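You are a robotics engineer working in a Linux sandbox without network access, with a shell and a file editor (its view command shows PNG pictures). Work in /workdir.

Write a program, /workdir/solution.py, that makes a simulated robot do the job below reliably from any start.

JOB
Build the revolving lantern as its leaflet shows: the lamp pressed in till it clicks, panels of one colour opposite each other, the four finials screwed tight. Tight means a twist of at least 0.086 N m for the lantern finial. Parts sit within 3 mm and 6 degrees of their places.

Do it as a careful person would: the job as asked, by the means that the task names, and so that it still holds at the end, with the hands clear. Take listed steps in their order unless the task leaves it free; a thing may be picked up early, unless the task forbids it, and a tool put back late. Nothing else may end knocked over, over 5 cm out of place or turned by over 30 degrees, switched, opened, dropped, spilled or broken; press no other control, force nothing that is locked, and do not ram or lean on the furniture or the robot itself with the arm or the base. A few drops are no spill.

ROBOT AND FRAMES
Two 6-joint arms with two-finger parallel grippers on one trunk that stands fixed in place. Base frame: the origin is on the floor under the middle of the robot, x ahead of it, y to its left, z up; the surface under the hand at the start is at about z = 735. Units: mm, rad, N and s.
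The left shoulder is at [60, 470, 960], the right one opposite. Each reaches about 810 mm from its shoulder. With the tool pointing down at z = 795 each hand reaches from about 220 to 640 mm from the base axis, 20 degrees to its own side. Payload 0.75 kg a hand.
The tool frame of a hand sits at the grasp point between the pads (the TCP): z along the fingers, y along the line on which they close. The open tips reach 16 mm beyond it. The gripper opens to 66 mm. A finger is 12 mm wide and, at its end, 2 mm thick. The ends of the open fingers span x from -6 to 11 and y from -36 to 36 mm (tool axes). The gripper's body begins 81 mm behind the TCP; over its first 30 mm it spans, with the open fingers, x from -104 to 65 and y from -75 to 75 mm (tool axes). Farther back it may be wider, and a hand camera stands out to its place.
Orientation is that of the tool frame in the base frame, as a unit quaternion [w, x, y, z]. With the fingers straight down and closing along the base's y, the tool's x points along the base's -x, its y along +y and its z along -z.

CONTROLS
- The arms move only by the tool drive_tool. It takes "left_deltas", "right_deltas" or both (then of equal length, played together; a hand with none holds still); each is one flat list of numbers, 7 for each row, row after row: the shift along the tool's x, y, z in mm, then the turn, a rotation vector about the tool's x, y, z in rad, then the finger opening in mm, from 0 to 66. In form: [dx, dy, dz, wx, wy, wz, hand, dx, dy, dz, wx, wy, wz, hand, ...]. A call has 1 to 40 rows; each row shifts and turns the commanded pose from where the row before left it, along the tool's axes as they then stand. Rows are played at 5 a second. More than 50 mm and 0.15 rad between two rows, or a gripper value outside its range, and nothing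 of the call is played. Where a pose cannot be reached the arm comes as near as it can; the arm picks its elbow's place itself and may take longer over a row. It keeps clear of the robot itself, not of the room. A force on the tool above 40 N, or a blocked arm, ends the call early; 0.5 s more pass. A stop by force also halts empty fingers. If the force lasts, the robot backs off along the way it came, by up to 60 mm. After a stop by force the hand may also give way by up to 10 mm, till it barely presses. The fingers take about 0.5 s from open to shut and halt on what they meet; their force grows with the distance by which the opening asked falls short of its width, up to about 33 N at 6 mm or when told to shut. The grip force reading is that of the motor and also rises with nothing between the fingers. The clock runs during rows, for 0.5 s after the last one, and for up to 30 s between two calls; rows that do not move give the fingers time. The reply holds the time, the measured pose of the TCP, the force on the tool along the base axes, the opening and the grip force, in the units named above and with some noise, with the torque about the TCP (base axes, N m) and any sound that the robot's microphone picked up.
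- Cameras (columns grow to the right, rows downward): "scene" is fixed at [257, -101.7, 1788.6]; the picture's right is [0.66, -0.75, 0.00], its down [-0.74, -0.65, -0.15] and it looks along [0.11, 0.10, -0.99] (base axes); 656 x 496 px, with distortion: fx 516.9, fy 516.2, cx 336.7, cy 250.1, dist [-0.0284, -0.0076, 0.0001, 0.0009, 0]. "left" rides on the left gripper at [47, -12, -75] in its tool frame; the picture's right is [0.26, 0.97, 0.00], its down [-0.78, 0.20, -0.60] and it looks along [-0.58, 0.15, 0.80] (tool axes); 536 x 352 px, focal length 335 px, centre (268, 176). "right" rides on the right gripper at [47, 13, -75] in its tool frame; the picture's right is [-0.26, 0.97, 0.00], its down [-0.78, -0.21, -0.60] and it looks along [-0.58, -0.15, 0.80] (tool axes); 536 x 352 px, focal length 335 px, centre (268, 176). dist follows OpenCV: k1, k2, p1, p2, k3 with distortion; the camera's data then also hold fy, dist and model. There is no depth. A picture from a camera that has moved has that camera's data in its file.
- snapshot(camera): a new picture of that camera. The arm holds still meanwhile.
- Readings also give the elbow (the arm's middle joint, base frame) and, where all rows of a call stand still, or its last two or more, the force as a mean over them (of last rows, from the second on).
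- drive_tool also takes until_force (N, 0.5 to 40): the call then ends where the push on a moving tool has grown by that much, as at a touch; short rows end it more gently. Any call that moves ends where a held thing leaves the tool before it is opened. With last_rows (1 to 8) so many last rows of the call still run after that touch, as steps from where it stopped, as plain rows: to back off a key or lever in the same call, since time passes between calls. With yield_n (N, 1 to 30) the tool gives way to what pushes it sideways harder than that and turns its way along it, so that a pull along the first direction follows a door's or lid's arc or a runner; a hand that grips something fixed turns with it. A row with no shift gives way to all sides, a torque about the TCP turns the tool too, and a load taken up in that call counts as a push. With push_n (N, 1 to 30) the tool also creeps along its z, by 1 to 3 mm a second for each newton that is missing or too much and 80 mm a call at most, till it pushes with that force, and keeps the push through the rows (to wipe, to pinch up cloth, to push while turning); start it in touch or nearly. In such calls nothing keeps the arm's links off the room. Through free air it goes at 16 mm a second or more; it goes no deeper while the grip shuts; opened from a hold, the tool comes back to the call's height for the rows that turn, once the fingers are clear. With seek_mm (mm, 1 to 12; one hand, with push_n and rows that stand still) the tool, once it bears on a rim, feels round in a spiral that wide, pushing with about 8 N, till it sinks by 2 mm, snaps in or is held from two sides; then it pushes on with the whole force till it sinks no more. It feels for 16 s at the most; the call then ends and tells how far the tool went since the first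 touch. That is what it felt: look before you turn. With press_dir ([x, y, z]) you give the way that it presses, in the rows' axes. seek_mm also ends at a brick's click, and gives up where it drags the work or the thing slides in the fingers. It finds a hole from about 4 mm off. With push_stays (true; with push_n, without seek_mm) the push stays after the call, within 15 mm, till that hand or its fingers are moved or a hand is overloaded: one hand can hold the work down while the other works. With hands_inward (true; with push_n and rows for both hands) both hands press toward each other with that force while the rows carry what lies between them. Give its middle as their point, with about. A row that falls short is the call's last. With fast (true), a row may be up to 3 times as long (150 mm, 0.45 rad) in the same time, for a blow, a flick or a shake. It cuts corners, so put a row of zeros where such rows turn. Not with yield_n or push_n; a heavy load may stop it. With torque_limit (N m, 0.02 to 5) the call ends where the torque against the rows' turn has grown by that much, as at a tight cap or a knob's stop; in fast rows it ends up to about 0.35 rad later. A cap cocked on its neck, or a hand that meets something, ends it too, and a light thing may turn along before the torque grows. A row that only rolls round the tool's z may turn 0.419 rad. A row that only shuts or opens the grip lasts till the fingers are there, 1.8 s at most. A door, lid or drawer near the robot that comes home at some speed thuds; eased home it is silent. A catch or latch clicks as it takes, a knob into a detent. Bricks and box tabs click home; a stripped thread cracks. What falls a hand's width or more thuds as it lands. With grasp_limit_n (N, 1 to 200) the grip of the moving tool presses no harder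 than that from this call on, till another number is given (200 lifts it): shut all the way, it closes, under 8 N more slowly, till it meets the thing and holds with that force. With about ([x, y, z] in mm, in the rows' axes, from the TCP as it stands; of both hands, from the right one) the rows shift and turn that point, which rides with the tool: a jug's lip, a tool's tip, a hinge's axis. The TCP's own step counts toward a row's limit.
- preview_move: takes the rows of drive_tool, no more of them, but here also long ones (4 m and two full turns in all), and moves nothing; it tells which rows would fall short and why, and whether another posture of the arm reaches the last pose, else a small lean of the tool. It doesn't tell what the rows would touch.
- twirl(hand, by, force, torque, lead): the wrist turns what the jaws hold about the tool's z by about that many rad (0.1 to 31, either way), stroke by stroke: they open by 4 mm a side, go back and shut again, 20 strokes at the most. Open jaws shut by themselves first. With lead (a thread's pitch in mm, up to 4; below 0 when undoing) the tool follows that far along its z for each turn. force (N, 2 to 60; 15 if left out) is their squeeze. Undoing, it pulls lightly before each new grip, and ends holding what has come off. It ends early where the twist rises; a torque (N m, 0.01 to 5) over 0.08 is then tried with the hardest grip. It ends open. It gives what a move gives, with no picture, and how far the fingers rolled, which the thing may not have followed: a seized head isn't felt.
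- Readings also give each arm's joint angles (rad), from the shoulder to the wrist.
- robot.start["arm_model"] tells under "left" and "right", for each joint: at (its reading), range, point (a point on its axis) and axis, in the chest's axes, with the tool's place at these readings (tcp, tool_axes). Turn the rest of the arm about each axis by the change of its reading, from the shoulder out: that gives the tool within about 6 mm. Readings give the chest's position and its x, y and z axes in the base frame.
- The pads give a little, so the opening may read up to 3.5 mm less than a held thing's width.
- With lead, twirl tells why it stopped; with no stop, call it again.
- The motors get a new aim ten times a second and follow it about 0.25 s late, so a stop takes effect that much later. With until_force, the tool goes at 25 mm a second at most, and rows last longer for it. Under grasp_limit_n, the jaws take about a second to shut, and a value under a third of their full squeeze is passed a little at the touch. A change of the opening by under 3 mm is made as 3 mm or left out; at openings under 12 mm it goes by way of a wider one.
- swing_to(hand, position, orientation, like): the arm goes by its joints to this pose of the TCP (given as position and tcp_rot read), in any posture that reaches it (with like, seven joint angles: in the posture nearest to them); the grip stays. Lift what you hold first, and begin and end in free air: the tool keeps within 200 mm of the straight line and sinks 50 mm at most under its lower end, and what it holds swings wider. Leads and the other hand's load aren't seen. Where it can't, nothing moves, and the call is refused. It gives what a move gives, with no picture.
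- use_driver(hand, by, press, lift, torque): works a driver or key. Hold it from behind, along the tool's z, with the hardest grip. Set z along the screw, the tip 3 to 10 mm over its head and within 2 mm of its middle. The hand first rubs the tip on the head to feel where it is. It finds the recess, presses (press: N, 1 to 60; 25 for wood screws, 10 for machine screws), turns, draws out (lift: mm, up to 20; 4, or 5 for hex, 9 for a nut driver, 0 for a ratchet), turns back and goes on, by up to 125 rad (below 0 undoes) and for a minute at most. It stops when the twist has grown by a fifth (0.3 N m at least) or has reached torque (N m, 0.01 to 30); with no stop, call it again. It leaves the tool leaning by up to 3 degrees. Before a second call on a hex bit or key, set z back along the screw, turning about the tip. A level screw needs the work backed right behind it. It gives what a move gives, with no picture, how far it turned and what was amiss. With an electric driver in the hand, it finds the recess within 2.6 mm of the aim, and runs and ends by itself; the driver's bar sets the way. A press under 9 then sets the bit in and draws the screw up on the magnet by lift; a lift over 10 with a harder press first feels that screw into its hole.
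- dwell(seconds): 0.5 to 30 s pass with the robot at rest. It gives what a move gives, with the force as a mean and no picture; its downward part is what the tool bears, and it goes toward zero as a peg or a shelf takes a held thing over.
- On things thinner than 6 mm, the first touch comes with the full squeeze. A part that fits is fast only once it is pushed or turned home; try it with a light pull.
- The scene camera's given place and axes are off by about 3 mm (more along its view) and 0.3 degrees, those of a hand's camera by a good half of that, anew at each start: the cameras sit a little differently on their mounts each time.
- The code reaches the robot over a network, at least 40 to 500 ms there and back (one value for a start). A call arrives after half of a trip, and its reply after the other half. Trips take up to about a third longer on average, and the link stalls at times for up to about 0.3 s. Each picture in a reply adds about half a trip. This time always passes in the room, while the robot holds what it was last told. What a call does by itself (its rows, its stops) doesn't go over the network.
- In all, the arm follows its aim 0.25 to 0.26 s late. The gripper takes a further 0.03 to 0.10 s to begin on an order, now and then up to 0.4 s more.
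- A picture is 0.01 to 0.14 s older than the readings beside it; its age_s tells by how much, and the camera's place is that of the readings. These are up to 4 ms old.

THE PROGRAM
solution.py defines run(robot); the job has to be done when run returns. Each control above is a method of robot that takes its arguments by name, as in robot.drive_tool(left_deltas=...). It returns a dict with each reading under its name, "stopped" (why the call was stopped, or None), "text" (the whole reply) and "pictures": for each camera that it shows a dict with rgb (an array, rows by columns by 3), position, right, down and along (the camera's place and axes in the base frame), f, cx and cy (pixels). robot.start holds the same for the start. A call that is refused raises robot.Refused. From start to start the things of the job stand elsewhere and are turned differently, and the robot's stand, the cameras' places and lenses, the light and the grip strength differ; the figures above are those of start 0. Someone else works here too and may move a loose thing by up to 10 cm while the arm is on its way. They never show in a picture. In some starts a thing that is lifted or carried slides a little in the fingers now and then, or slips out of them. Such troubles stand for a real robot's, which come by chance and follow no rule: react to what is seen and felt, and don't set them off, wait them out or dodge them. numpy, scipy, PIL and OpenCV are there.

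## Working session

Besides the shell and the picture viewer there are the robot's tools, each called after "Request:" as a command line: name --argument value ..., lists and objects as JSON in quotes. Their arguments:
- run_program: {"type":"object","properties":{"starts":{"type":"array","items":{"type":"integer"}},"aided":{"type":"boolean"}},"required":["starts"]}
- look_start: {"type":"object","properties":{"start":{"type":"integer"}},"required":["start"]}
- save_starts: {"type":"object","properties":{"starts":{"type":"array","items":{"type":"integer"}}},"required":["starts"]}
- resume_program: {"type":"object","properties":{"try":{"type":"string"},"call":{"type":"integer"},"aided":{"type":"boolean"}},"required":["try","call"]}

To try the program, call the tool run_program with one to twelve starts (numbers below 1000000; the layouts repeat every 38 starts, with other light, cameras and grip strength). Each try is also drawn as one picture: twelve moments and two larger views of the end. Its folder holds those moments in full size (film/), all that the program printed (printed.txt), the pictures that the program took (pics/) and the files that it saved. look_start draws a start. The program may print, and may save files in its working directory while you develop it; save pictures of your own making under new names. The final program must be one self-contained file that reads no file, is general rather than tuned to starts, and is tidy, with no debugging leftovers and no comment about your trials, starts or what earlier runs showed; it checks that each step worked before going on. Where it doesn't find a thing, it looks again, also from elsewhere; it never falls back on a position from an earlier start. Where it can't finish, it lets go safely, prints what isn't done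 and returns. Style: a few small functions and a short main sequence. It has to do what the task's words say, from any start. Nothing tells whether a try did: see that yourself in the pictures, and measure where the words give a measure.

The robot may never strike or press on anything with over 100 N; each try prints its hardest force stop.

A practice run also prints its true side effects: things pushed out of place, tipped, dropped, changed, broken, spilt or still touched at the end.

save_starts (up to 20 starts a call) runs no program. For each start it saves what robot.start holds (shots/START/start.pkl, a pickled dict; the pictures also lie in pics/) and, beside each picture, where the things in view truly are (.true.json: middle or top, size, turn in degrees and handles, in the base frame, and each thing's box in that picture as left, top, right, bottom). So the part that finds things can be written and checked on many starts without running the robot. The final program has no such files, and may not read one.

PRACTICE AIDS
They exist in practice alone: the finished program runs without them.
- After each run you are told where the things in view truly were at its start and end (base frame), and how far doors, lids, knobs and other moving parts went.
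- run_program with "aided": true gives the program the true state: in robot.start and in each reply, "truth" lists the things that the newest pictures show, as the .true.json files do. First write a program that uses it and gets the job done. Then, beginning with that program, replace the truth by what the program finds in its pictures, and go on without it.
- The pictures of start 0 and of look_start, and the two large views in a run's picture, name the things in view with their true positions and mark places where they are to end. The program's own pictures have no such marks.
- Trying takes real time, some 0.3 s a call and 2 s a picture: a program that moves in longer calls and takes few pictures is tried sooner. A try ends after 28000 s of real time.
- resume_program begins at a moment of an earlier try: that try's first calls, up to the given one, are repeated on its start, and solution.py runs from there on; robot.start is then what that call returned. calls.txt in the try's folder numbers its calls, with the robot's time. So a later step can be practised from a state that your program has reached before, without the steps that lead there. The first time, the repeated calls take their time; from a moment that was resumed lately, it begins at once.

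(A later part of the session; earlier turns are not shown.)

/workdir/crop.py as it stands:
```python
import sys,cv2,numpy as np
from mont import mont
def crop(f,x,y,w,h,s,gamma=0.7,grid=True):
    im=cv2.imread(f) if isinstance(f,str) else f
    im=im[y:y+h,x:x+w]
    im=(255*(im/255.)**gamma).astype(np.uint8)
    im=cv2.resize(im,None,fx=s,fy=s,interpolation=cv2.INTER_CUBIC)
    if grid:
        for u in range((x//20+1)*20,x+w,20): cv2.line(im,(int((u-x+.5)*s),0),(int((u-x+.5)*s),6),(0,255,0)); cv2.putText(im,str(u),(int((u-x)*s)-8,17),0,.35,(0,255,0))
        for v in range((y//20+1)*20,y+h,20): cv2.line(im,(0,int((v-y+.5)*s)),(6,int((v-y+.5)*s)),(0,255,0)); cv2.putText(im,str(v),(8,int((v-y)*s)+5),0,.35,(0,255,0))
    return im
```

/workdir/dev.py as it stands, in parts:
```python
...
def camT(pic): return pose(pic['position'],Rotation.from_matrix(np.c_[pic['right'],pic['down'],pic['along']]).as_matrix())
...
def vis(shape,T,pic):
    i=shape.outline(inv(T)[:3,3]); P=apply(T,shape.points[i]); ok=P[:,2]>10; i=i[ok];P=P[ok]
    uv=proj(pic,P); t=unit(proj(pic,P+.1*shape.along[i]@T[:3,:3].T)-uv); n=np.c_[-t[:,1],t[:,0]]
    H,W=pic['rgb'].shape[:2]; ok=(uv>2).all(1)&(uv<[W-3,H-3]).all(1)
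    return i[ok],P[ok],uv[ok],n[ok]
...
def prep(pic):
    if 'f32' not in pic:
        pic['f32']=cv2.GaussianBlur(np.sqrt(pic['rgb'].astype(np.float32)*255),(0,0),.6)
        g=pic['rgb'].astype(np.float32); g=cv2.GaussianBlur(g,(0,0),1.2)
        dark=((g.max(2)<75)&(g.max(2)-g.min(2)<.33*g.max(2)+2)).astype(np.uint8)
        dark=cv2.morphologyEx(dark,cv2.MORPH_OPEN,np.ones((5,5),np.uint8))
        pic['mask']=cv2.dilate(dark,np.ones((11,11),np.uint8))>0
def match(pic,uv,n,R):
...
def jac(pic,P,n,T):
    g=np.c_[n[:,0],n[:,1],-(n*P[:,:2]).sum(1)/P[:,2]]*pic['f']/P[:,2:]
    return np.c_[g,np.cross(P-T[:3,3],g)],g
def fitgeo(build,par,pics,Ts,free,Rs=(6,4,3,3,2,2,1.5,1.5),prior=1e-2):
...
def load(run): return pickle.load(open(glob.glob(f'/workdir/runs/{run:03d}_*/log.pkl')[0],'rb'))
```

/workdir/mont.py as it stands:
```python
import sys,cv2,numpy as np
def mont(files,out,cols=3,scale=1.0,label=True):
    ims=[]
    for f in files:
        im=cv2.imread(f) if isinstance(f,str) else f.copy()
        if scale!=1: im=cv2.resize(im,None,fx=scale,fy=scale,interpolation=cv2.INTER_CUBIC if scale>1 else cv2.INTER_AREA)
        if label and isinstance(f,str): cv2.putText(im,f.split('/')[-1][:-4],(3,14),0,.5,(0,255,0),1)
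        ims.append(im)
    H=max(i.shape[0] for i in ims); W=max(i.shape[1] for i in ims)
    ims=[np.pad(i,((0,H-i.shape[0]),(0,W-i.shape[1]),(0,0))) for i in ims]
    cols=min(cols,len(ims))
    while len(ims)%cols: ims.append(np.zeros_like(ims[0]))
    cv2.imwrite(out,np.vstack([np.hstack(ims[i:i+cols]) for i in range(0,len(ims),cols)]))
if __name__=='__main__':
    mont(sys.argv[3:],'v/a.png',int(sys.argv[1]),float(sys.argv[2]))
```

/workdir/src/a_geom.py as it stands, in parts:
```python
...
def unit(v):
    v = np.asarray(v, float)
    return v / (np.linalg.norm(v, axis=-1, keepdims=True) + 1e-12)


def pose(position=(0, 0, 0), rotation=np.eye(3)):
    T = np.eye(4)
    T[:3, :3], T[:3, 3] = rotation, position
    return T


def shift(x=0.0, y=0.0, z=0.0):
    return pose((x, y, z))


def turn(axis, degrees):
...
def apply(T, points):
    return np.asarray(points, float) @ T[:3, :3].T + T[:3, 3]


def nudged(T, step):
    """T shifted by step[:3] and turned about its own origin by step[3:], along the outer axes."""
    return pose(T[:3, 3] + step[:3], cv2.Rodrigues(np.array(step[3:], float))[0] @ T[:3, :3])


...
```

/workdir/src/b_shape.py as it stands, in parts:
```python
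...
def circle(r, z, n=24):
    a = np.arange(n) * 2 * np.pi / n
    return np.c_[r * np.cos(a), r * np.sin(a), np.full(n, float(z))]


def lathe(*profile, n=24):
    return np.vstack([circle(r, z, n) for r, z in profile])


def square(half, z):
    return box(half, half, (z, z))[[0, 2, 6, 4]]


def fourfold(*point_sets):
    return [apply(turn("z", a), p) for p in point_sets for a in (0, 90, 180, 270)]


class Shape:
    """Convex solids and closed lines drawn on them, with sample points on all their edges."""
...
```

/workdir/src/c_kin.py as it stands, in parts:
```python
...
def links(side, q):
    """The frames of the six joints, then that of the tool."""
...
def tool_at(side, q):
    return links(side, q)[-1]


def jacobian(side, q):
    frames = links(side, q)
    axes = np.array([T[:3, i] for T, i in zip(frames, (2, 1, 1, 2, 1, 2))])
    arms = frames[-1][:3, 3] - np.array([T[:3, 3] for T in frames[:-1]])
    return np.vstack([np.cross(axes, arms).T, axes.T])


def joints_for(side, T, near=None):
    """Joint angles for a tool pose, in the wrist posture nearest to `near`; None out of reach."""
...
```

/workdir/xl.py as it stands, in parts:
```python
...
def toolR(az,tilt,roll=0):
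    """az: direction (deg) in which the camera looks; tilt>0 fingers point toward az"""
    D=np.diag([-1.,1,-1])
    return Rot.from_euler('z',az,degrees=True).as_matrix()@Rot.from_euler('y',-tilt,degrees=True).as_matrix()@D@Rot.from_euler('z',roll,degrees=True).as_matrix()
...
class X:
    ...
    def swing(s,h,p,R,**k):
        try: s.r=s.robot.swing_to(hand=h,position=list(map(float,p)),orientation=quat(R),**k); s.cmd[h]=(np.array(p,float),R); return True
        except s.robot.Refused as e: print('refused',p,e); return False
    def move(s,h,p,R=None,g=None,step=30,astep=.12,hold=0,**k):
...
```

View /workdir/v/a.png

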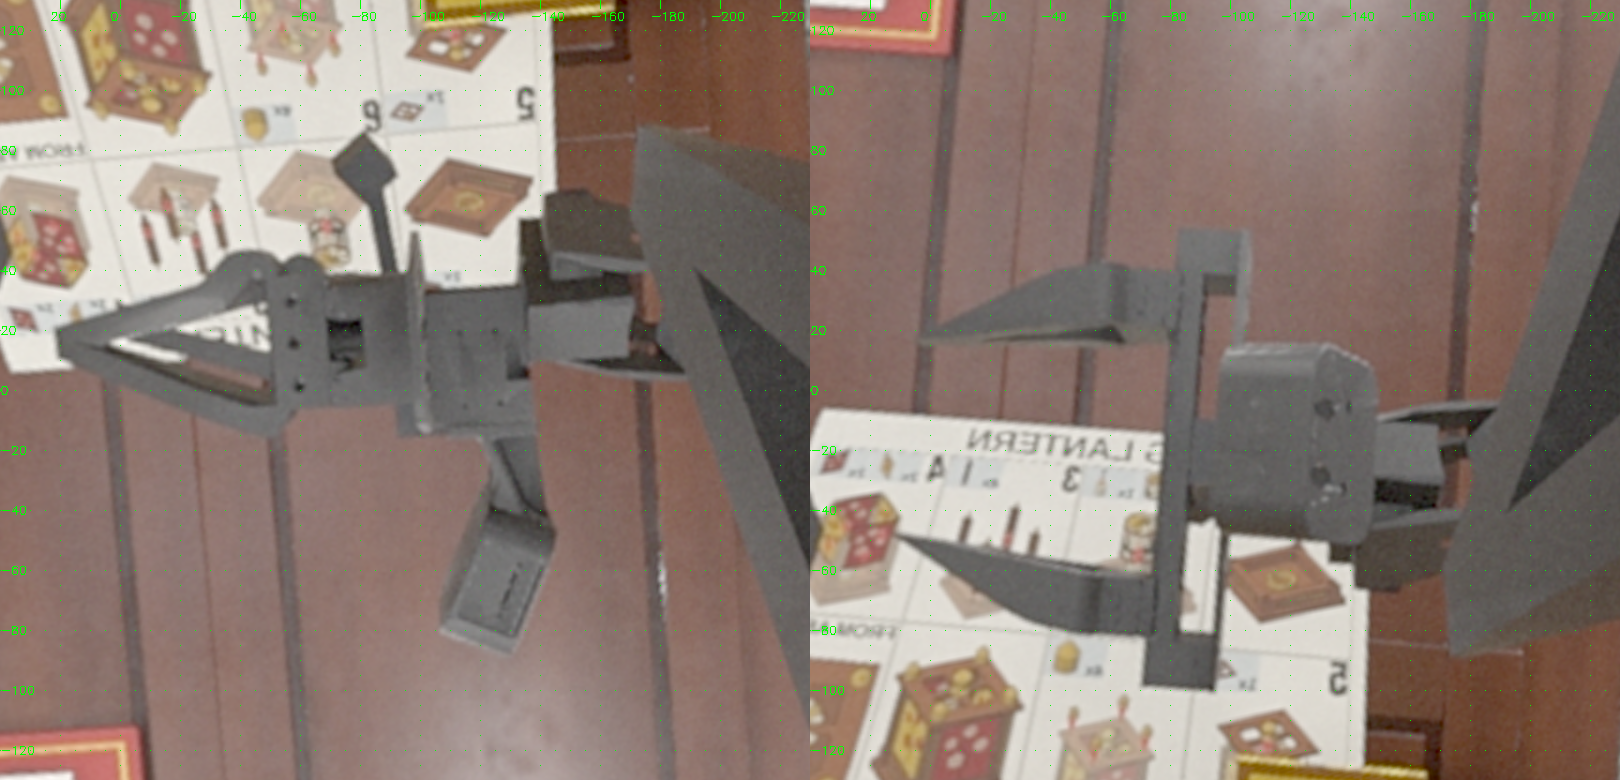

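View /workdir/v/b.png

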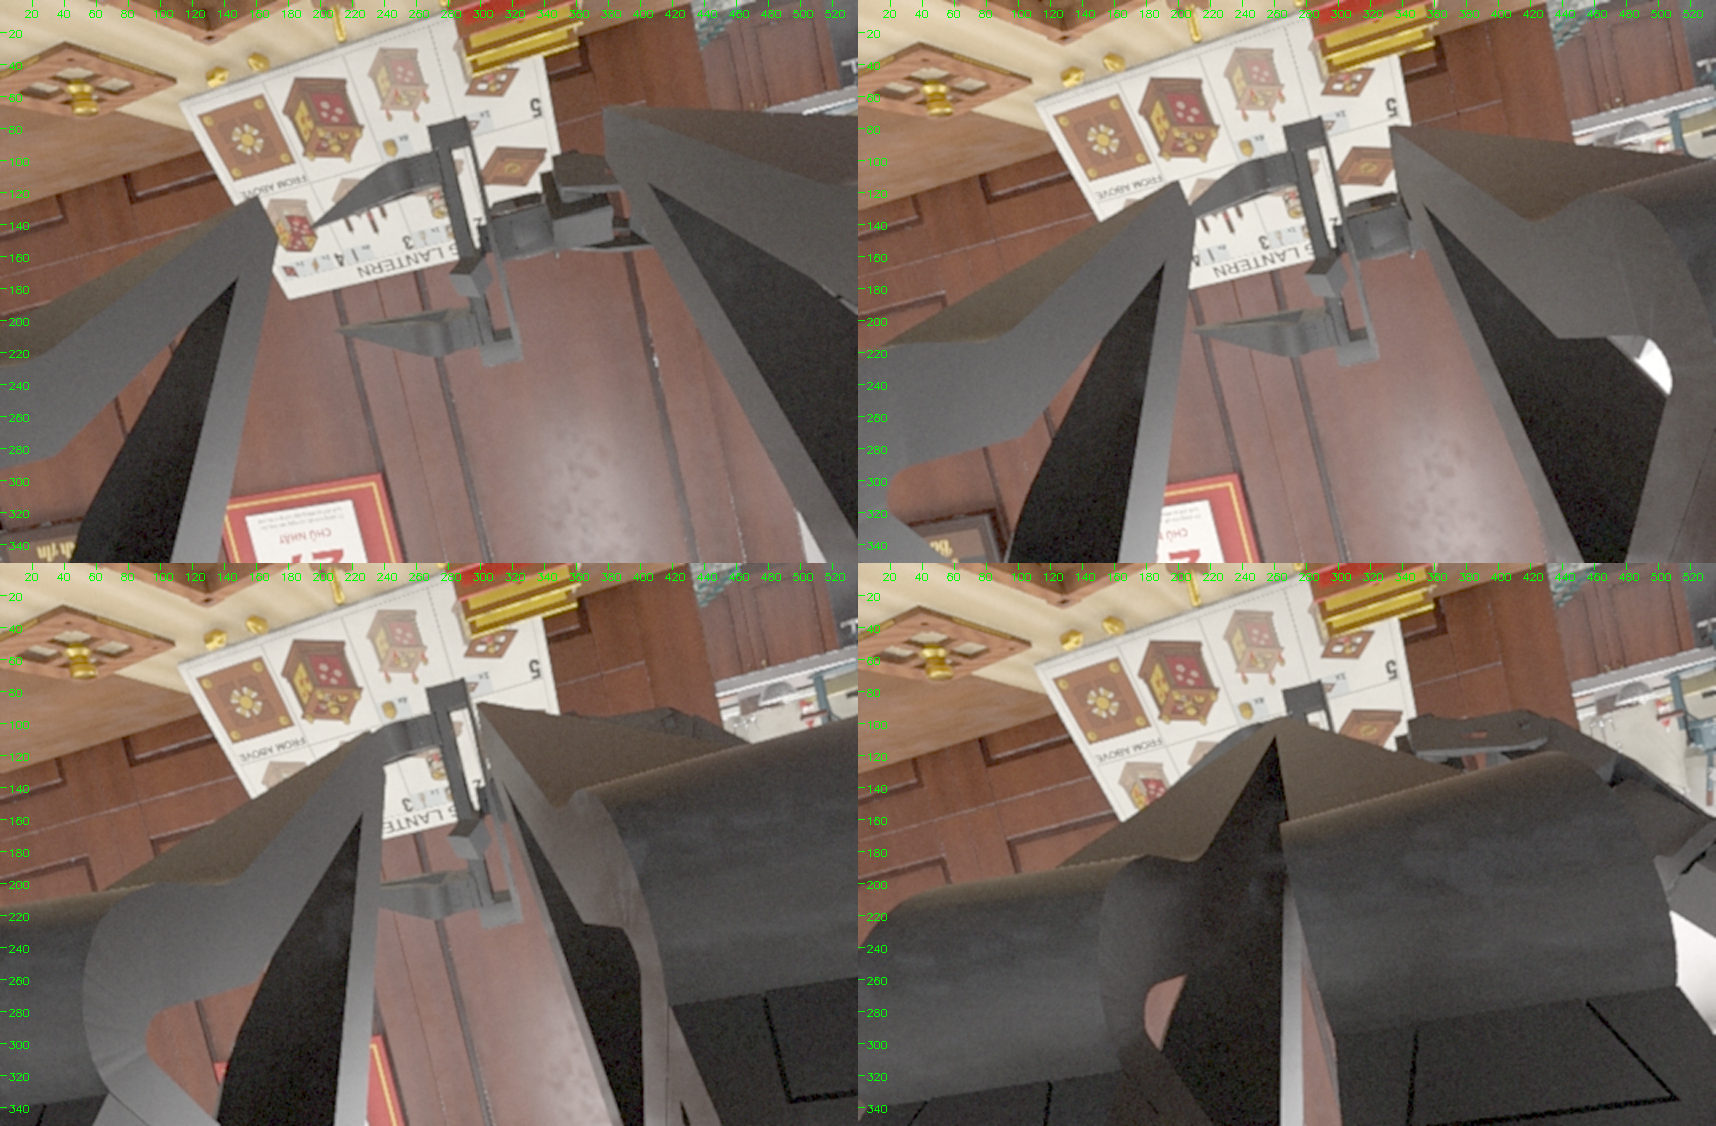

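```bash
cd /workdir; cat >> dev.py <<'E'
def toolT(r,h): q=r[h+'_tcp_rot']; return pose(r[h+'_position'],Rotation.from_quat([*q[1:],q[0]]).as_matrix())
def joints(r,h): return np.delete(r[h+'_joint angles'],2)*SIGN[h]
def omaps(pic):
    if 'om' not in pic:
        prep(pic); gx=cv2.Sobel(pic['f32'],-1,1,0)/8; gy=cv2.Sobel(pic['f32'],-1,0,1)/8
        M=[np.linalg.norm(gx*np.cos(a)+gy*np.sin(a),axis=2) for a in np.arange(12)*np.pi/12]
        M=[np.clip((M[k]-M[(k+6)%12]-1)/8,0,1)*~pic['mask'] for k in range(12)]
        pic['om']=[cv2.GaussianBlur(cv2.dilate(m.astype(np.float32),np.ones((3,3))),(0,0),1.2) for m in M]
    return pic['om']
def coarse(pic,sh,T,R):
    om=[np.pad(m,R) for m in omaps(pic)]; i,P,uv,n=vis(sh,T,pic); st=max(1,len(i)//400)
    S=np.zeros((2*R+1,2*R+1),np.float32)
    for (u,v),k in zip(np.round(uv[::st]).astype(int),np.round(np.arctan2(n[::st,1],n[::st,0])/np.pi*12).astype(int)%12): S+=om[k][v:v+2*R+1,u:u+2*R+1]
    v,u=np.unravel_index(S.argmax(),S.shape); c=uv.mean(0)-[pic['cx'],pic['cy']]
    a,b=unit([*c,pic['f']]),unit([*(c+[u-R,v-R]),pic['f']])
    return S.max()/len(uv[::st]),pose(rotation=Rotation.from_rotvec(np.cross(a,b)).as_matrix())@T
def fit1(pic,sh,T,Rs=(6,5,4,3,3,2,2,1.5,1.5)):
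    for R in Rs:
        i,P,uv,n=vis(sh,T,pic); d,w=match(pic,uv,n,R); w=w/(1+(d/(R*.4))**2); J=jac(pic,P,n,T)[0]
        A=J.T@(J*w[:,None])+np.diag([.1]*3+[1000]*3); T=nudged(T,np.linalg.solve(A,J.T@(w*d)))
    return T,w.sum()/len(w),np.sqrt((w*d*d).sum()/w.sum()),w.sum()
def base(S=50,B=9.8,wi=43,wo=57,wz=30.6,ro=19.2,ri=14.4,rz=20,h=5.7,pz=12,H=31,p0=2,p1=10,pw=65):
    c=shift(S,S)
    return Shape([box(pw,pw,(p0,p1)),box(wo,wo,(5,pz)),lathe((ro,pz),(ro,rz),n=32)]+fourfold(box((S-B,S+B),(S-B,S+B),(pz,H)),box((wi,wo),S-B,(pz,wz))),
       [circle(ri,rz,32)]+fourfold(apply(c,square(h,H))))
E
cat > g3.py <<'E'
from dev import *
L=[l for l in load(6) if l['tag']=='cal']; sh=base()
TB=shift(438,-57,744)@turn('z',11); out=[]; ims=[]
for k,l in enumerate(L):
    pic=l['pic']; h=l['cam']; T0=inv(camT(pic))@TB
    c=[]
    for a in (-6,-3,0,3,6):
        for s in (.96,1):
            T=turn('z',a)@T0; T[:3,3]=T0[:3,3]*s; c.append(coarse(pic,sh,T,55))
    c.sort(key=lambda x:-x[0])
    T,sc,rms,n=max((fit1(pic,sh,T) for _,T in c[:3]),key=lambda x:x[3])
    tool=toolT(l['r'],h); true=TB@inv(T)@inv(camT(pic))@tool
    g=gap(tool,true); q=joints(l['r'],h); dq=np.linalg.solve(jacobian(h,q),g)
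    print(k,h[0],'%.2f %.2f'%(sc,rms),g[:3].round(1),np.degrees(g[3:]).round(1),'dq',np.degrees(dq).round(1),'q',q, 'cmd-q',np.degrees(joints_for(h,pose(*l['cmd'][h]),q)-q).round(1))
    out.append(T)
pickle.dump(out,open('cal6.pkl','wb'))
par=dict(B=9.8,wi=43,wo=57,wz=30.6,ro=19.2,ri=14.4,rz=20,h=5.7,pz=12,p0=2,p1=10,pw=65)
par,Ts=fitgeo(base,par,[l['pic'] for l in L[:26]],out[:26],list(par),Rs=(3,2,2,1.5))
E
time python3 g3.py
```

```text
0 r 0.64 0.30 [2.4 0.4 0.1] [-3.3 -2.4 -1.7] dq [ 1.5  1.  -1.8 -4.5  1.7  4.4] q [ 0.86  0.52  1.34  0.    1.22 -0.34] cmd-q [-0.3 -0.8  0.5  0.  -0.5 -0.2]
1 r 0.59 0.32 [2.7 0.5 0.1] [-3.7 -2.1 -1.8] dq [ 1.4  1.3 -2.3 -4.2  2.   4.2] q [ 0.75  0.64  1.15  0.01  1.36 -1.38] cmd-q [-0.2 -0.7 -0.2 -0.1 -0.1 -0.3]
2 r 0.56 0.31 [ 2.9 -0.7  0.1] [-3.6 -2.9 -1.6] dq [ 1.4  0.9 -1.6 -4.4  1.6  4.4] q [0.89 0.6  1.28 0.02 1.34 0.18] cmd-q [ 0.1 -0.8  0.3  0.1 -0.4  0.1]
3 r 0.67 0.32 [ 2.8 -0.   2.2] [-4.3 -1.6 -2.3] dq [ 1.6  1.1 -2.2 -4.4  1.9  4.4] q [ 0.54  0.47  1.2   0.01  1.51 -1.5 ] cmd-q [-0.2 -2.1  0.1  0.2 -0.2 -0.4]
4 r 0.60 0.34 [ 3.1 -0.1  0.1] [-3.6 -3.1 -2.5] dq [ 1.4  1.2 -2.1 -4.3  1.8  4.2] q [0.91 0.6  1.03 0.   1.6  0.11] cmd-q [ 0.3 -0.7 -0.7 -0.1  0.   0.3]
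5 r 0.66 0.32 [-3.8 -1.1 -2.5] [-3.1  1.2  0.5] dq [ 1.4  0.3 -1.  -5.   1.1  5.1] q [ 0.36  0.07  2.18  0.62  0.78 -1.45] cmd-q [-0.4 -0.2  0.   0.6 -0.2 -0.7]
6 r 0.66 0.30 [ 3.5 -0.3  1.1] [-3.3 -3.  -1.8] dq [ 1.6  0.9 -1.6 -4.3  1.7  4.5] q [0.98 0.28 1.54 0.01 1.35 0.32] cmd-q [ 0.3 -0.5 -0.9 -0.3 -0.1  0.6]
7 r 0.59 0.33 [-2.1 -0.3 -3.4] [-3.7  0.2 -0.2] dq [ 1.3  0.7 -1.5 -4.7  1.6  4.8] q [ 0.58  0.49  1.6   0.42  0.91 -1.58] cmd-q [-0.4 -0.5  0.3  0.7 -0.2 -1. ]
8 r 0.58 0.41 [5.1 0.9 3.6] [-4.2 -2.3 -1.9] dq [ 1.7  1.6 -2.9 -4.4  2.8  4.5] q [ 0.78  0.3   1.49 -0.03  1.41 -0.54] cmd-q [ 0.3 -1.7 -0.1 -0.2  0.2  0.4]
9 r 0.64 0.34 [4.1 2.1 2.6] [-3.8 -3.4 -2.7] dq [ 1.6  2.  -3.5 -4.4  2.8  4.2] q [ 0.92  0.52  1.06 -0.08  1.7  -0.3 ] cmd-q [ 0.2 -0.5 -0.9 -0.2  0.2  0.5]
10 r 0.64 0.31 [ 1.5 -2.1 -0.4] [-2.9 -2.5 -3.6] dq [ 1.   0.9 -1.8 -3.6  1.5  4. ] q [0.93 0.88 0.47 0.07 1.84 1.01] cmd-q [ 0.3 -0.9 -0.6  0.  -0.1  0.5]
11 r 0.57 0.32 [-4.1  0.4 -2. ] [-2.3  0.4  0.5] dq [ 1.2  0.3 -0.8 -5.4  1.2  5.4] q [ 0.69  0.16  2.16  0.51  0.48 -0.75] cmd-q [-0.1 -0.  -0.3 -0.2 -0.3  0.1]
12 r 0.61 0.34 [3.6 0.3 0.9] [-3.9 -2.  -1.8] dq [ 1.4  1.4 -2.5 -4.3  2.2  4.2] q [ 0.75  0.48  1.31  0.02  1.36 -0.88] cmd-q [ 0.3 -0.4 -0.1  0.  -0.2 -0.5]
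13 r 0.65 0.29 [3.3 3.2 3.8] [-3.4 -3.6 -2.1] dq [ 1.7  1.8 -3.1 -4.4  2.6  4. ] q [ 0.87  0.67  1.06 -0.23  1.53 -0.99] cmd-q [ 0.1 -0.4 -0.4 -0.1  0.2  0.4]
14 r 0.50 0.30 [ 2.4  0.7 -0.1] [-3.5 -2.4 -1.7] dq [ 1.4  1.2 -2.2 -4.2  1.9  4.2] q [ 0.81  0.76  1.09 -0.01  1.31 -1.4 ] cmd-q [-0.2 -0.6 -0.3  0.3  0.  -0.3]
15 r 0.51 0.31 [ 0.6 -0.6 -1.9] [-4.  -1.7 -1.5] dq [ 1.4  0.8 -1.4 -4.4  1.2  4.5] q [ 0.69  0.76  1.12  0.15  1.27 -1.69] cmd-q [ 0.  -0.5 -0.1  0.3 -0.2 -0.3]
16 r 0.58 0.33 [ 2.6 -0.6  0.1] [-3.5 -2.7 -1.4] dq [ 1.4  0.9 -1.6 -4.5  1.7  4.5] q [0.9  0.58 1.36 0.01 1.24 0.29] cmd-q [ 0.2 -0.6 -0.  -0.1 -0.   0.4]
17 r 0.64 0.33 [1.6 2.  0.6] [-3.7 -3.7 -3.6] dq [ 1.5  3.  -5.5 -4.3  3.5  4.1] q [ 0.95  0.79  0.55 -0.03  2.03  0.09] cmd-q [ 0.3 -0.8 -0.6 -0.2 -0.1 -0.3]
18 r 0.58 0.33 [2.7 0.6 0.1] [-3.7 -2.  -1.7] dq [ 1.4  1.3 -2.4 -4.2  2.1  4.2] q [ 0.76  0.64  1.18  0.01  1.33 -1.31] cmd-q [-0.2 -0.4 -0.6  0.1  0.3 -0.5]
19 r 0.61 0.31 [ 1.  -0.7 -2.7] [-4.1 -1.2 -1.1] dq [ 1.3  1.1 -2.1 -4.3  1.9  4.4] q [ 0.7   0.71  1.2   0.22  1.23 -1.24] cmd-q [-0.3 -0.7  0.1  0.3  0.  -0.4]
20 r 0.64 0.32 [ 1.9 -1.1 -0.9] [-3.1 -3.  -2.8] dq [ 1.3  0.8 -1.3 -4.1  1.1  4. ] q [0.95 0.71 0.83 0.04 1.64 0.84] cmd-q [ 0.3 -0.7 -0.8 -0.1 -0.1  0.2]
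21 r 0.62 0.35 [-0.1  3.3  2.3] [-0.4 -1.2  0.6] dq [ 1.   0.1 -0.5 -2.4  1.1  2.1] q [ 1.13 -0.03  2.49 -0.84  0.31  1.06] cmd-q [ 0.1 -0.1  0.3 -1.2 -0.4  1.5]
22 r 0.61 0.32 [2.9 0.1 1.1] [-4.2 -1.9 -2. ] dq [ 1.6  1.2 -2.3 -4.4  2.   4.4] q [ 0.68  0.46  1.26  0.05  1.44 -1.19] cmd-q [-0.3 -0.6 -0.9  0.1  0.  -0.4]
23 r 0.59 0.32 [1.2 3.3 3.2] [-2.6 -3.2 -1.6] dq [ 1.7  0.8 -1.4 -4.7  1.4  4.6] q [ 0.81  0.68  1.19 -0.26  1.16 -1.74] cmd-q [ 0.1 -0.5 -0.4 -0.2  0.3  0.2]
24 r 0.56 0.31 [ 2.1  0.4 -0.2] [-3.7 -2.  -1.3] dq [ 1.4  1.2 -2.2 -4.6  2.3  4.5] q [ 0.83  0.62  1.32  0.03  1.13 -0.39] cmd-q [ 0.3 -0.4 -0.   0.  -0.2  0.2]
25 r 0.57 0.36 [-0.9  0.5 -0.9] [-5.2 -0.8 -3. ] dq [ 1.6  0.8 -2.2 -4.5  1.5  4.8] q [ 0.42  0.91  0.54  0.31  1.8  -2.15] cmd-q [-0.1 -0.1 -1.8  0.2  0.9  0.2]
26 l 0.62 0.37 [2.2 5.2 3.1] [1.4 0.9 2.1] dq [ 0.5  0.6 -1.6 -0.1  2.7 -1.6] q [-1.04  0.62  1.   -0.    1.55 -0.15] cmd-q [-0.2 -0.7 -0.9  0.1 -0.  -0.4]
27 l 0.65 0.32 [2.2 6.7 0.9] [ 0.1 -0.   2.8] dq [ 0.3 -0.2  0.1 -0.2  1.6 -1.9] q [-1.48  0.89  0.94  0.66  1.34 -1.43] cmd-q [-0.1 -1.1  0.3  0.4 -0.2 -0.4]
28 l 0.66 0.31 [2.7 4.9 1.9] [1.1 1.1 2. ] dq [ 0.6  0.7 -1.5 -0.2  2.3 -1.5] q [-0.93  0.61  1.03 -0.04  1.5   0.39] cmd-q [ 0.1 -2.2  0.1 -0.2 -0.2  0.4]
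29 l 0.70 0.29 [2.5 5.5 1.9] [1.  1.2 2.1] dq [ 0.7  0.4 -1.1 -0.2  2.2 -1.4] q [-0.94  0.53  1.23 -0.03  1.31  0.31] cmd-q [-0.2 -1.6 -0.  -0.2  0.1 -0.4]
30 l 0.67 0.33 [2.4 5.2 2.9] [1.3 1.  2. ] dq [ 0.6  0.5 -1.5 -0.1  2.5 -1.5] q [-0.97  0.51  1.12 -0.02  1.5   0.18] cmd-q [-0.2 -2.  -0.7 -0.  -0.3 -0.5]
31 l 0.63 0.31 [3.1 6.9 0.6] [0.6 0.6 2.6] dq [ 0.4 -0.3 -0.  -0.2  1.8 -1.6] q [-1.26  0.14  1.95  0.52  0.65 -0.63] cmd-q [-0.2 -0.2 -0.2  0.2 -0.2 -0.6]
32 l 0.64 0.33 [1.6 5.1 3.4] [1.5 0.9 2.2] dq [ 0.5  0.5 -1.5 -0.1  2.8 -1.6] q [-1.12  0.56  1.11  0.04  1.45 -0.4 ] cmd-q [ 0.3 -0.6 -0.8 -0.2 -0.1  0.3]
33 l 0.65 0.32 [2.2 5.7 3.1] [1.2 1.  2.2] dq [ 0.6  0.3 -1.1 -0.2  2.5 -1.4] q [-1.09  0.49  1.21  0.04  1.37 -0.22] cmd-q [ 0.2 -2.  -0.2 -0.1  0.   0.3]
34 l 0.70 0.29 [2.5 4.8 2. ] [1.  1.  2.1] dq [ 0.6  0.6 -1.5 -0.1  2.2 -1.5] q [-0.91  0.6   1.04 -0.    1.49  0.53] cmd-q [ 0.1 -0.6 -0.4 -0.2 -0.3  0.4]
35 l 0.68 0.30 [1.7 6.3 0.2] [0.8 0.7 2.6] dq [ 0.3 -0.  -0.2 -0.2  1.9 -1.8] q [-1.32  0.47  1.3   0.33  1.12 -1.17] cmd-q [-0.2 -2.  -0.3  0.4  0.  -0.5]
36 l 0.69 0.31 [0.3 3.3 1.9] [0.9 0.7 2.1] dq [ 0.2  0.4 -1.2  0.2  1.7 -2. ] q [-0.74  0.69  0.85 -0.06  1.59  1.24] cmd-q [ 0.2 -0.7 -0.7 -0.3 -0.1  0.5]
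37 l 0.71 0.30 [1.8 4.3 1.3] [0.6 1.6 1.9] dq [ 0.7  0.3 -0.9 -0.1  2.  -1.5] q [-0.73  0.21  1.78 -0.18  0.93  0.88] cmd-q [ 0.4 -0.2 -0.2 -0.6 -0.   0.7]
38 l 0.65 0.31 [2.1 3.4 2. ] [1.2 0.9 2. ] dq [ 0.4  1.6 -3.3  0.1  3.1 -1.8] q [-0.85  0.76  0.67 -0.07  1.68  0.93] cmd-q [-0.3 -0.6 -1.1 -0.2  0.2  0.3]
39 l 0.66 0.31 [ 3.1  7.4 -0.6] [0.5 0.6 2.6] dq [ 0.3 -0.3  0.3 -0.1  1.5 -1.8] q [-1.38  0.28  1.73  0.58  0.76 -1.5 ] cmd-q [-0.2 -0.5  0.2  0.3 -0.3 -0.3]
rms [0.3  0.33 0.31 0.28 0.32 0.3  0.27 0.31 0.38 0.32 0.3  0.33 0.33 0.29 0.31 0.29 0.3  0.32 0.35 0.29 0.31 0.35 0.29 0.3  0.3  0.34]
{'B': (9.83, 0.01), 'wi': (42.98, 0.02), 'wo': (57.01, 0.02), 'wz': (30.94, 0.03), 'ro': (19.21, 0.02), 'ri': (14.27, 0.03), 'rz': (20.21, 0.05), 'h': (4.68, 0.03), 'pz': (12.84, 0.05), 'p0': (2.39, 0.08), 'p1': (10.17, 0.07), 'pw': (64.81, 0.02)}
real	0m13.818s
user	0m25.848s
sys	0m1.462s
```

```bash
cd /workdir; cat > g4.py <<'E'
from dev import *
from scipy.optimize import least_squares
L=[l for l in load(6) if l['tag']=='cal']; Ts=pickle.load(open('cal6.pkl','rb'))
sh=base(wz=31,h=4.7,pz=12.5,p0=2.3)
Ts=[fit1(l['pic'],sh,T,(2,1.5,1.5))[0] for l,T in zip(L,Ts)]
def grav(h,q):
    F=links(h,q); pts=[(1,apply(F[1],[20,0,200]),.8),(2,apply(F[2],[0,0,190]),.75),(5,apply(F[6],[-8,0,-120]),.85)]
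    tau=np.zeros(6)
    for j,ax in enumerate((2,1,1,2,1,2)):
        for k,p,m in pts:
            if k>=j: tau[j]+=F[j][:3,ax]@np.cross(p-F[j][:3,3],[0,0,-9.81*m])/1000
    return tau
for h in ('right','left'):
  I=[k for k,l in enumerate(L) if l['cam']==h]
  mount=inv(toolT(L[I[0]]['r'],h))@camT(L[I[0]]['pic'])
  Ms=np.array([gap(mount,inv(toolT(L[k]['r'],h))@camT(L[k]['pic'])) for k in I]); mount=nudged(mount,Ms.mean(0)); print(h,mount.round(4).tolist(),Ms.std(0))
  Q=[joints(L[k]['r'],h) for k in I]; G=np.array([grav(h,q) for q in Q]); Fr=np.array([joints_for(h,pose(*L[k]['cmd'][h]),q)-q for k,q in zip(I,Q)])
  W=[]
  for k in I:
    i,P,uv,n=vis(sh,Ts[k],L[k]['pic']); d,w=match(L[k]['pic'],uv,n,1.5); J=jac(L[k]['pic'],P,n,Ts[k])[0]; C=np.linalg.inv(J.T@(J*w[:,None])/2**2)+np.diag([.2**2]*3+[0]*3); W.append(np.linalg.cholesky(np.linalg.inv(C)).T)
  for mode in ('off','off+mount','off+mount+sag','off+mount+sag+back','off+mount+sag+gsign'):
    def res(x,raw=False):
        TB=nudged(shift(438,-57,744)@turn('z',11),[x[0],x[1],0,0,0,np.radians(x[2])]); r=[]
        M=nudged(mount,np.r_[x[9:12],np.radians(x[12:15])]*('mount' in mode))
        for k,q,g,f,w in zip(I,Q,G,Fr,W):
            dq=x[3:9]+('sag' in mode)*x[15:21]*g+('back' in mode)*x[21:27]*np.tanh(np.degrees(f)/.2)+('gsign' in mode)*x[21:27]*np.tanh(g/.1)
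            e=gap(Ts[k],inv(tool_at(h,q+np.radians(dq))@M)@TB); r.append(e if raw else w@e)
        return np.array(r) if raw else np.r_[np.ravel(r),x[:3]/.3,x[3:9]/4,x[9:12]/2,x[12:15]/.3,x[15:21]/1,x[21:]/.5]
    s=least_squares(res,np.zeros(27)); e=res(s.x,True); x=s.x
    print(mode,'cost %.0f'%s.cost,'rms',np.sqrt((e**2).mean(0))*[1,1,1,57,57,57],'\n    base',x[:3],'off',x[3:9],'mount',x[9:15],'sag',x[15:21],'back',x[21:])
  print(G[:6]); 
E
time python3 g4.py
```

```text
right [[-0.2565, -0.7756, -0.5768, 46.5607], [0.9665, -0.2058, -0.153, 12.1874], [-0.0, -0.5968, 0.8024, -75.5738], [0.0, 0.0, 0.0, 1.0]] [0.29 0.55 0.18 0.   0.   0.  ]
off cost 344 rms [0.54 0.41 0.92 0.55 0.32 0.25] 
    base [-1.7  -1.8  -0.36] off [ 1.22  0.09 -0.07 -3.84  0.65  4.29] mount [0. 0. 0. 0. 0. 0.] sag [0. 0. 0. 0. 0. 0.] back [0. 0. 0. 0. 0. 0.]
off+mount cost 219 rms [0.45 0.45 0.49 0.31 0.24 0.18] 
    base [-1.54 -1.71  0.14] off [ 1.23  0.51 -0.29 -3.85  0.67  3.78] mount [-0.32 -0.83 -3.4   0.05  0.17  0.03] sag [0. 0. 0. 0. 0. 0.] back [0. 0. 0. 0. 0. 0.]
off+mount+sag cost 187 rms [0.45 0.4  0.43 0.3  0.26 0.19] 
    base [-1.11 -1.25  0.23] off [ 1.22  0.3   0.37 -3.86  0.66  3.66] mount [-0.64 -1.1  -3.33 -0.    0.26  0.04] sag [ 0.    0.03 -0.2  -0.36  0.35 -0.97] back [0. 0. 0. 0. 0. 0.]
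off+mount+sag+back cost 165 rms [0.41 0.38 0.38 0.29 0.25 0.18] 
    base [-1.   -1.14  0.29] off [ 1.21  0.38  0.31 -3.83  0.69  3.59] mount [-0.53 -1.2  -3.54 -0.01  0.27  0.04] sag [ 0.    0.02 -0.21  0.1   0.56 -0.81] back [-0.   -0.04  0.01  0.1   0.04  0.05]
off+mount+sag+gsign cost 179 rms [0.44 0.39 0.42 0.3  0.26 0.18] 
    base [-1.06 -1.19  0.22] off [ 1.21  0.36  0.28 -3.86  0.66  3.66] mount [-0.6  -1.11 -3.52 -0.    0.26  0.04] sag [-0.    0.02 -0.19 -0.06  0.45 -0.52] back [-0.    0.01  0.   -0.07 -0.02 -1.31]
[[ 0.    7.92  3.84 -0.02  0.11 -0.  ]
 [ 0.    8.45  3.81 -0.07  0.    0.  ]
 [ 0.    8.19  3.73  0.    0.01  0.  ]
 [ 0.    7.68  3.86 -0.08 -0.02  0.  ]
 [ 0.    8.37  3.9   0.01  0.01 -0.  ]
 [ 0.    4.74  3.2  -0.25  0.01  0.  ]]
left [[0.2549, -0.7761, -0.5768, 47.0358], [0.967, 0.2048, 0.1518, -11.9447], [0.0003, -0.5964, 0.8027, -76.0648], [0.0, 0.0, 0.0, 1.0]] [0.38 0.28 0.25 0.   0.   0.  ]
off cost 203 rms [0.72 0.51 1.02 0.38 0.39 0.31] 
    base [-0.57  0.67  0.85] off [ 0.55 -0.38  0.29 -0.37  1.21 -2.37] mount [0. 0. 0. 0. 0. 0.] sag [0. 0. 0. 0. 0. 0.] back [0. 0. 0. 0. 0. 0.]
off+mount cost 91 rms [0.51 0.46 0.66 0.23 0.16 0.1 ] 
    base [-0.4   0.56 -0.03] off [ 0.45 -0.06  0.05 -0.25  1.27 -1.63] mount [-0.05  1.03 -2.27 -0.24  0.11 -0.03] sag [0. 0. 0. 0. 0. 0.] back [0. 0. 0. 0. 0. 0.]
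off+mount+sag cost 84 rms [0.5  0.45 0.61 0.22 0.16 0.09] 
    base [-0.18  0.24  0.01] off [ 0.43 -0.09  1.1  -0.25  1.28 -1.71] mount [-0.05  1.12 -2.31 -0.24  0.16 -0.03] sag [-0.    0.01 -0.3  -0.29  0.3  -0.5 ] back [0. 0. 0. 0. 0. 0.]
off+mount+sag+back cost 69 rms [0.5  0.3  0.57 0.21 0.17 0.09] 
    base [-0.13  0.16  0.11] off [ 0.41  0.15  0.49 -0.2   1.32 -1.83] mount [-0.14  0.95 -2.17 -0.22  0.18 -0.03] sag [-0.    0.   -0.16  0.01  0.43 -0.55] back [-0.01  0.13  0.05  0.08 -0.01 -0.05]
off+mount+sag+gsign cost 79 rms [0.5  0.42 0.6  0.2  0.15 0.08] 
    base [-0.13  0.2  -0.11] off [ 0.44  0.03  1.45 -0.26  1.29 -1.56] mount [ 0.05  1.49 -2.42 -0.23  0.15 -0.04] sag [-0.    0.01 -0.42 -0.16 -0.77 -0.26] back [ 0.    0.    0.02 -0.03  0.22 -0.64]
[[ 0.    8.5   3.94 -0.01  0.05  0.  ]
 [ 0.    9.37  3.81 -0.43 -0.04  0.01]
 [ 0.    8.45  3.96  0.05  0.07 -0.  ]
 [ 0.    8.08  3.94  0.04  0.11 -0.  ]
 [ 0.    7.99  3.96  0.02  0.07 -0.  ]
 [ 0.    5.69  3.73 -0.18  0.24  0.01]]
real	0m6.282s
user	0m6.437s
sys	0m0.112s
```

```bash
cd /workdir
cat > solution.py <<'E'
import sys; sys.path.insert(0,'/workdir')
from xl import *
import dev
def run(robot):
    x=X(robot); rng=np.random.default_rng(2); D=[]
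    x.swing('left',[250,420,1080],toolR(-20,0))
    for h,p,R in (('right',[330,-260,900],toolR(40,0)),('right',[430,-150,950],toolR(0,0)),('right',[480,-100,880],toolR(40,35)),('left',[380,0,1000],toolR(-70,88))):
        if h=='left': x.swing('right',[250,-420,1080],toolR(20,0))
        x.swing(h,p,R); q0=dev.joints_for(h,dev.pose(p,R),dev.joints(x.r,h)); q=q0.copy()
        for k in range(36):
            sc=[.25,.8,1.6][k%3]
            q=q+np.radians(rng.normal(0,sc,6))*[.6,1,.8,.6,.7,.8]-(q-q0)*.15
            T=dev.tool_at(h,q); hold=2*(k%2)
            x.move(h,T[:3,3],T[:3,:3],step=12,hold=hold)
            D.append((h,q.copy(),{k:v for k,v in x.r.items() if k!='text'},hold))
    pickle.dump(D,open('log.pkl','wb'))
E
```

```text
(no output)
```

Request:
run_program --starts '[0,3]'

```text
start 0: the program ran to its end; ended at 202 s after 150 calls; force stops 0; side effects: none; picture: runs/007_start0/film.png
truly, at the start (base frame, mm): lantern base middle [438.0, -57.0, 759.0], turned 101.0 degrees; lantern drum middle [302.0, -241.0, 775.0], turned -69.0 degrees; lantern post middle [314.0, 205.0, 815.0], turned -88.0 degrees; lantern post middle [316.0, 155.0, 815.0], turned -88.0 degrees; lantern post middle [317.0, 105.0, 815.0], turned -88.0 degrees; lantern post middle [319.0, 55.0, 815.0], turned -88.0 degrees; red lantern panel middle [419.0, 148.0, 795.0], turned -88.0 degrees; yellow lantern panel middle [515.0, 151.0, 795.0], turned -88.0 degrees; red lantern panel middle [467.0, 150.0, 795.0], turned -88.0 degrees; yellow lantern panel middle [563.0, 152.0, 795.0], turned -88.0 degrees; lantern roof middle [555.0, -274.0, 760.0], turned 97.0 degrees; spindle lamp middle [371.0, 122.0, 758.0], turned -115.0 degrees; lantern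 finial middle [350.0, -174.0, 753.0], turned 50.0 degrees; lantern finial middle [617.0, -156.0, 753.0], turned 111.0 degrees; lantern finial middle [614.0, -111.0, 753.0], turned 147.0 degrees; lantern work board middle [557.0, -33.0, 749.0], turned -88.0 degrees
truly, at the end (base frame, mm): lantern base middle [438.0, -57.0, 759.0], turned 101.0 degrees; lantern drum middle [302.0, -241.0, 775.0], turned -69.0 degrees; lantern post middle [314.0, 205.0, 815.0], turned -88.0 degrees; lantern post middle [316.0, 155.0, 815.0], turned -88.0 degrees; lantern post middle [317.0, 105.0, 815.0], turned -88.0 degrees; lantern post middle [319.0, 55.0, 815.0], turned -88.0 degrees; red lantern panel middle [419.0, 148.0, 795.0], turned -88.0 degrees; yellow lantern panel middle [515.0, 151.0, 795.0], turned -88.0 degrees; red lantern panel middle [467.0, 150.0, 795.0], turned -88.0 degrees; yellow lantern panel middle [563.0, 152.0, 795.0], turned -88.0 degrees; lantern roof middle [555.0, -274.0, 760.0], turned 97.0 degrees; spindle lamp middle [371.0, 122.0, 758.0], turned -115.0 degrees; lantern finial middle [350.0, -174.0, 753.0], turned 50.0 degrees; lantern finial middle [285.0, -145.0, 753.0], turned 110.0 degrees; lantern finial middle [617.0, -156.0, 753.0], turned 111.0 degrees; lantern finial middle [614.0, -111.0, 753.0], turned 147.0 degrees

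start 3: the program ran to its end; ended at 166 s after 150 calls; force stops 0; side effects: none; picture: runs/007_start3/film.png
truly, at the start (base frame, mm): lantern base middle [504.0, -116.0, 759.0], turned 3.0 degrees; lantern drum middle [311.0, -127.0, 775.0], turned -42.0 degrees; lantern post middle [355.0, 194.0, 815.0], turned -90.0 degrees; lantern post middle [355.0, 144.0, 815.0], turned -90.0 degrees; lantern post middle [355.0, 94.0, 815.0], turned -90.0 degrees; lantern post middle [356.0, 44.0, 815.0], turned -90.0 degrees; red lantern panel middle [458.0, 135.0, 795.0], turned -90.0 degrees; yellow lantern panel middle [554.0, 136.0, 795.0], turned -90.0 degrees; red lantern panel middle [506.0, 136.0, 795.0], turned -90.0 degrees; yellow lantern panel middle [602.0, 136.0, 795.0], turned -90.0 degrees; lantern roof middle [590.0, -302.0, 760.0], turned 37.0 degrees; spindle lamp middle [405.0, -53.0, 758.0], turned -150.0 degrees; lantern finial middle [319.0, -9.0, 753.0], turned 115.0 degrees; lantern finial middle [425.0, 64.0, 753.0], turned 127.0 degrees; lantern finial middle [334.0, -309.0, 753.0], turned -89.0 degrees; lantern finial middle [435.0, -360.0, 744.0], turned -146.0 degrees
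truly, at the end (base frame, mm): lantern base middle [504.0, -116.0, 759.0], turned 3.0 degrees; lantern drum middle [311.0, -127.0, 775.0], turned -42.0 degrees; lantern post middle [355.0, 194.0, 815.0], turned -90.0 degrees; lantern post middle [355.0, 144.0, 815.0], turned -90.0 degrees; lantern post middle [355.0, 94.0, 815.0], turned -90.0 degrees; lantern post middle [356.0, 44.0, 815.0], turned -90.0 degrees; red lantern panel middle [458.0, 135.0, 795.0], turned -90.0 degrees; yellow lantern panel middle [554.0, 136.0, 795.0], turned -90.0 degrees; red lantern panel middle [506.0, 136.0, 795.0], turned -90.0 degrees; yellow lantern panel middle [602.0, 136.0, 795.0], turned -90.0 degrees; lantern roof middle [590.0, -302.0, 760.0], turned 37.0 degrees; spindle lamp middle [405.0, -53.0, 758.0], turned -150.0 degrees; lantern finial middle [319.0, -9.0, 753.0], turned 115.0 degrees; lantern finial middle [425.0, 64.0, 753.0], turned 127.0 degrees; lantern finial middle [334.0, -309.0, 753.0], turned -89.0 degrees; lantern finial middle [435.0, -360.0, 744.0], turned -146.0 degrees
```

```bash
cd /workdir; cat >> dev.py <<'E'
def grav(h,q):
    F=links(h,q); pts=[(1,apply(F[1],[20,0,200]),.8),(2,apply(F[2],[0,0,190]),.75),(5,apply(F[6],[-8,0,-120]),.85)]
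    tau=np.zeros(6)
    for j,ax in enumerate((2,1,1,2,1,2)):
        for k,p,m in pts:
            if k>=j: tau[j]+=F[j][:3,ax]@np.cross(p-F[j][:3,3],[0,0,-9.81*m])/1000
    return tau
E
cat > g5.py <<'E'
from dev import *
from scipy.optimize import least_squares
ims=[]
for st in (0,3):
  D=pickle.load(open(f'runs/007_start{st}/log.pkl','rb'))
  for b in range(4):
    d=D[b*36:b*36+36]; h=d[0][0]; C=np.degrees([x[1] for x in d]); Q=np.degrees([joints(x[2],h) for x in d]); E=C-Q; M=np.diff(Q,axis=0); E1=E[1:]
    tau=np.array([jacobian(h,np.radians(q)).T@np.r_[np.array(x[2][h+'_contact_force'])/1000,x[2][h+'_moment']] for q,x in zip(Q,d)])
    print(st,h,'grav',grav(h,np.radians(Q.mean(0))))
    print('   up  ',np.array([E1[M[:,j]>.17,j].mean() for j in range(6)]),np.array([E1[M[:,j]>.17,j].std() for j in range(6)]),[(M[:,j]>.17).sum().item() for j in range(6)])
    print('   down',np.array([E1[M[:,j]<-.17,j].mean() for j in range(6)]),np.array([E1[M[:,j]<-.17,j].std() for j in range(6)]))
    f=np.array([np.polyfit(E[:,j],tau[:,j],1) for j in range(6)]); print('   K Nm/deg',f[:,0],'zero at',-f[:,1]/f[:,0])
    if st==0:
      for j in range(6):
        im=np.full((200,260,3),255,np.uint8); cv2.line(im,(130,0),(130,200),(200,200,200)); cv2.line(im,(0,100),(260,100),(200,200,200))
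        s=40 if j in(1,2) else 100
        for k in range(35): cv2.circle(im,(int(130+M[k,j]*50),int(100-E1[k,j]*s)),2,(255,0,0) if d[k+1][3] else (0,0,255),-1)
        ims.append(im)
mont(ims,'v/a.png',6)
E
python3 g5.py
```

```text
0 right grav [ 0.    4.99  3.36 -0.    0.05  0.  ]
   up   [ 0.25 -0.42  0.12  0.11 -0.03  0.33] [0.11 0.05 0.17 0.07 0.18 0.15] [9, 7, 7, 8, 11, 9]
   down [-0.3  -1.42 -0.86 -0.07 -0.16 -0.3 ] [0.13 0.13 0.12 0.15 0.16 0.23]
   K Nm/deg [-0.44 -0.36 -2.43  0.11 -0.   -0.16] zero at [-0.   -0.44 -0.36 -0.02  2.48  0.05]
0 right grav [ 0.    7.8   3.89  0.04  0.04 -0.  ]
   up   [ 0.3  -0.64  0.    0.   -0.19  0.24] [0.08 0.09 0.32 0.13 0.19 0.13] [5, 6, 7, 11, 12, 10]
   down [-0.21 -2.09 -0.61 -0.09 -0.18 -0.17] [0.1  0.14 0.29 0.13 0.24 0.14]
   K Nm/deg [-0.45 -0.63 -2.46 -0.11 -0.77 -0.2 ] zero at [ 0.12 -0.65 -0.25  0.03 -0.1   0.06]
0 right grav [ 0.    7.68  3.64  0.01  0.41 -0.  ]
   up   [ 0.3  -0.62  0.01 -0.27 -0.26 -0.24] [0.08 0.17 0.22 0.41 0.27 0.27] [10, 5, 9, 10, 13, 11]
   down [-0.21 -2.   -0.57  0.05 -0.34  0.32] [0.08 0.09 0.19 0.36 0.21 0.32]
   K Nm/deg [-0.85 -1.4  -2.52 -0.1  -1.1   0.03] zero at [ 0.06 -1.14 -0.37 -0.05 -0.41 -0.05]
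0 left grav [ 0.    6.76  3.3   0.17  0.63 -0.  ]
   up   [ 0.25 -0.46  0.08 -0.33 -0.3   0.25] [0.06 0.15 0.09 0.17 0.19 0.21] [5, 5, 5, 17, 9, 11]
   down [-0.28 -1.83 -0.81 -0.19 -0.4  -0.13] [0.11 0.14 0.14 0.21 0.19 0.21]
   K Nm/deg [-1.04 -2.49 -1.54 -0.    0.65 -0.13] zero at [-0.1  -0.92 -0.03 91.58 -0.78  0.07]
3 right grav [ 0.    4.99  3.36 -0.    0.05  0.  ]
   up   [ 0.3  -0.32  0.01  0.13 -0.13  0.27] [0.14 0.11 0.16 0.14 0.16 0.33] [9, 6, 11, 8, 15, 9]
   down [-0.29 -1.35 -0.69 -0.06 -0.26 -0.24] [0.14 0.09 0.12 0.13 0.17 0.2 ]
   K Nm/deg [-0.35 -0.44 -3.28 -0.14 -1.33 -0.13] zero at [-0.07 -0.45 -0.27 -0.1  -0.16  0.02]
3 right grav [ 0.    7.8   3.89  0.04  0.04 -0.  ]
   up   [ 0.36 -0.52  0.14  0.09 -0.14  0.31] [0.09 0.25 0.13 0.11 0.18 0.23] [6, 7, 7, 13, 12, 7]
   down [-0.21 -2.13 -0.49 -0.14 -0.26 -0.21] [0.08 0.14 0.34 0.1  0.2  0.11]
   K Nm/deg [-0.43 -0.73 -2.37 -0.29 -0.45 -0.13] zero at [-0.1  -0.97 -0.3  -0.07 -0.19  0.09]
3 right grav [ 0.    7.68  3.64  0.01  0.41 -0.  ]
   up   [ 0.28 -0.55  0.07 -0.05 -0.31  0.04] [0.12 0.03 0.18 0.25 0.23 0.44] [9, 5, 5, 11, 14, 13]
   down [-0.24 -1.94 -0.9   0.1  -0.33  0.12] [0.08 0.08 0.17 0.31 0.14 0.17]
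   K Nm/deg [-1.04 -1.11 -2.44 -0.14 -0.44 -0.01] zero at [ 0.05 -0.91 -0.3   0.03 -0.36  0.54]
3 left grav [ 0.    6.76  3.3   0.17  0.63 -0.  ]
   up   [ 0.28 -0.43  0.   -0.21 -0.3   0.23] [0.08 0.16 0.12 0.2  0.19 0.25] [6, 5, 6, 17, 17, 12]
   down [-0.25 -1.71 -0.82 -0.18 -0.27 -0.19] [0.07 0.14 0.14 0.24 0.17 0.12]
   K Nm/deg [-0.89 -2.5  -1.56 -0.18  0.62 -0.11] zero at [-0.05 -0.9  -0.18  0.26 -0.75 -0.02]
```

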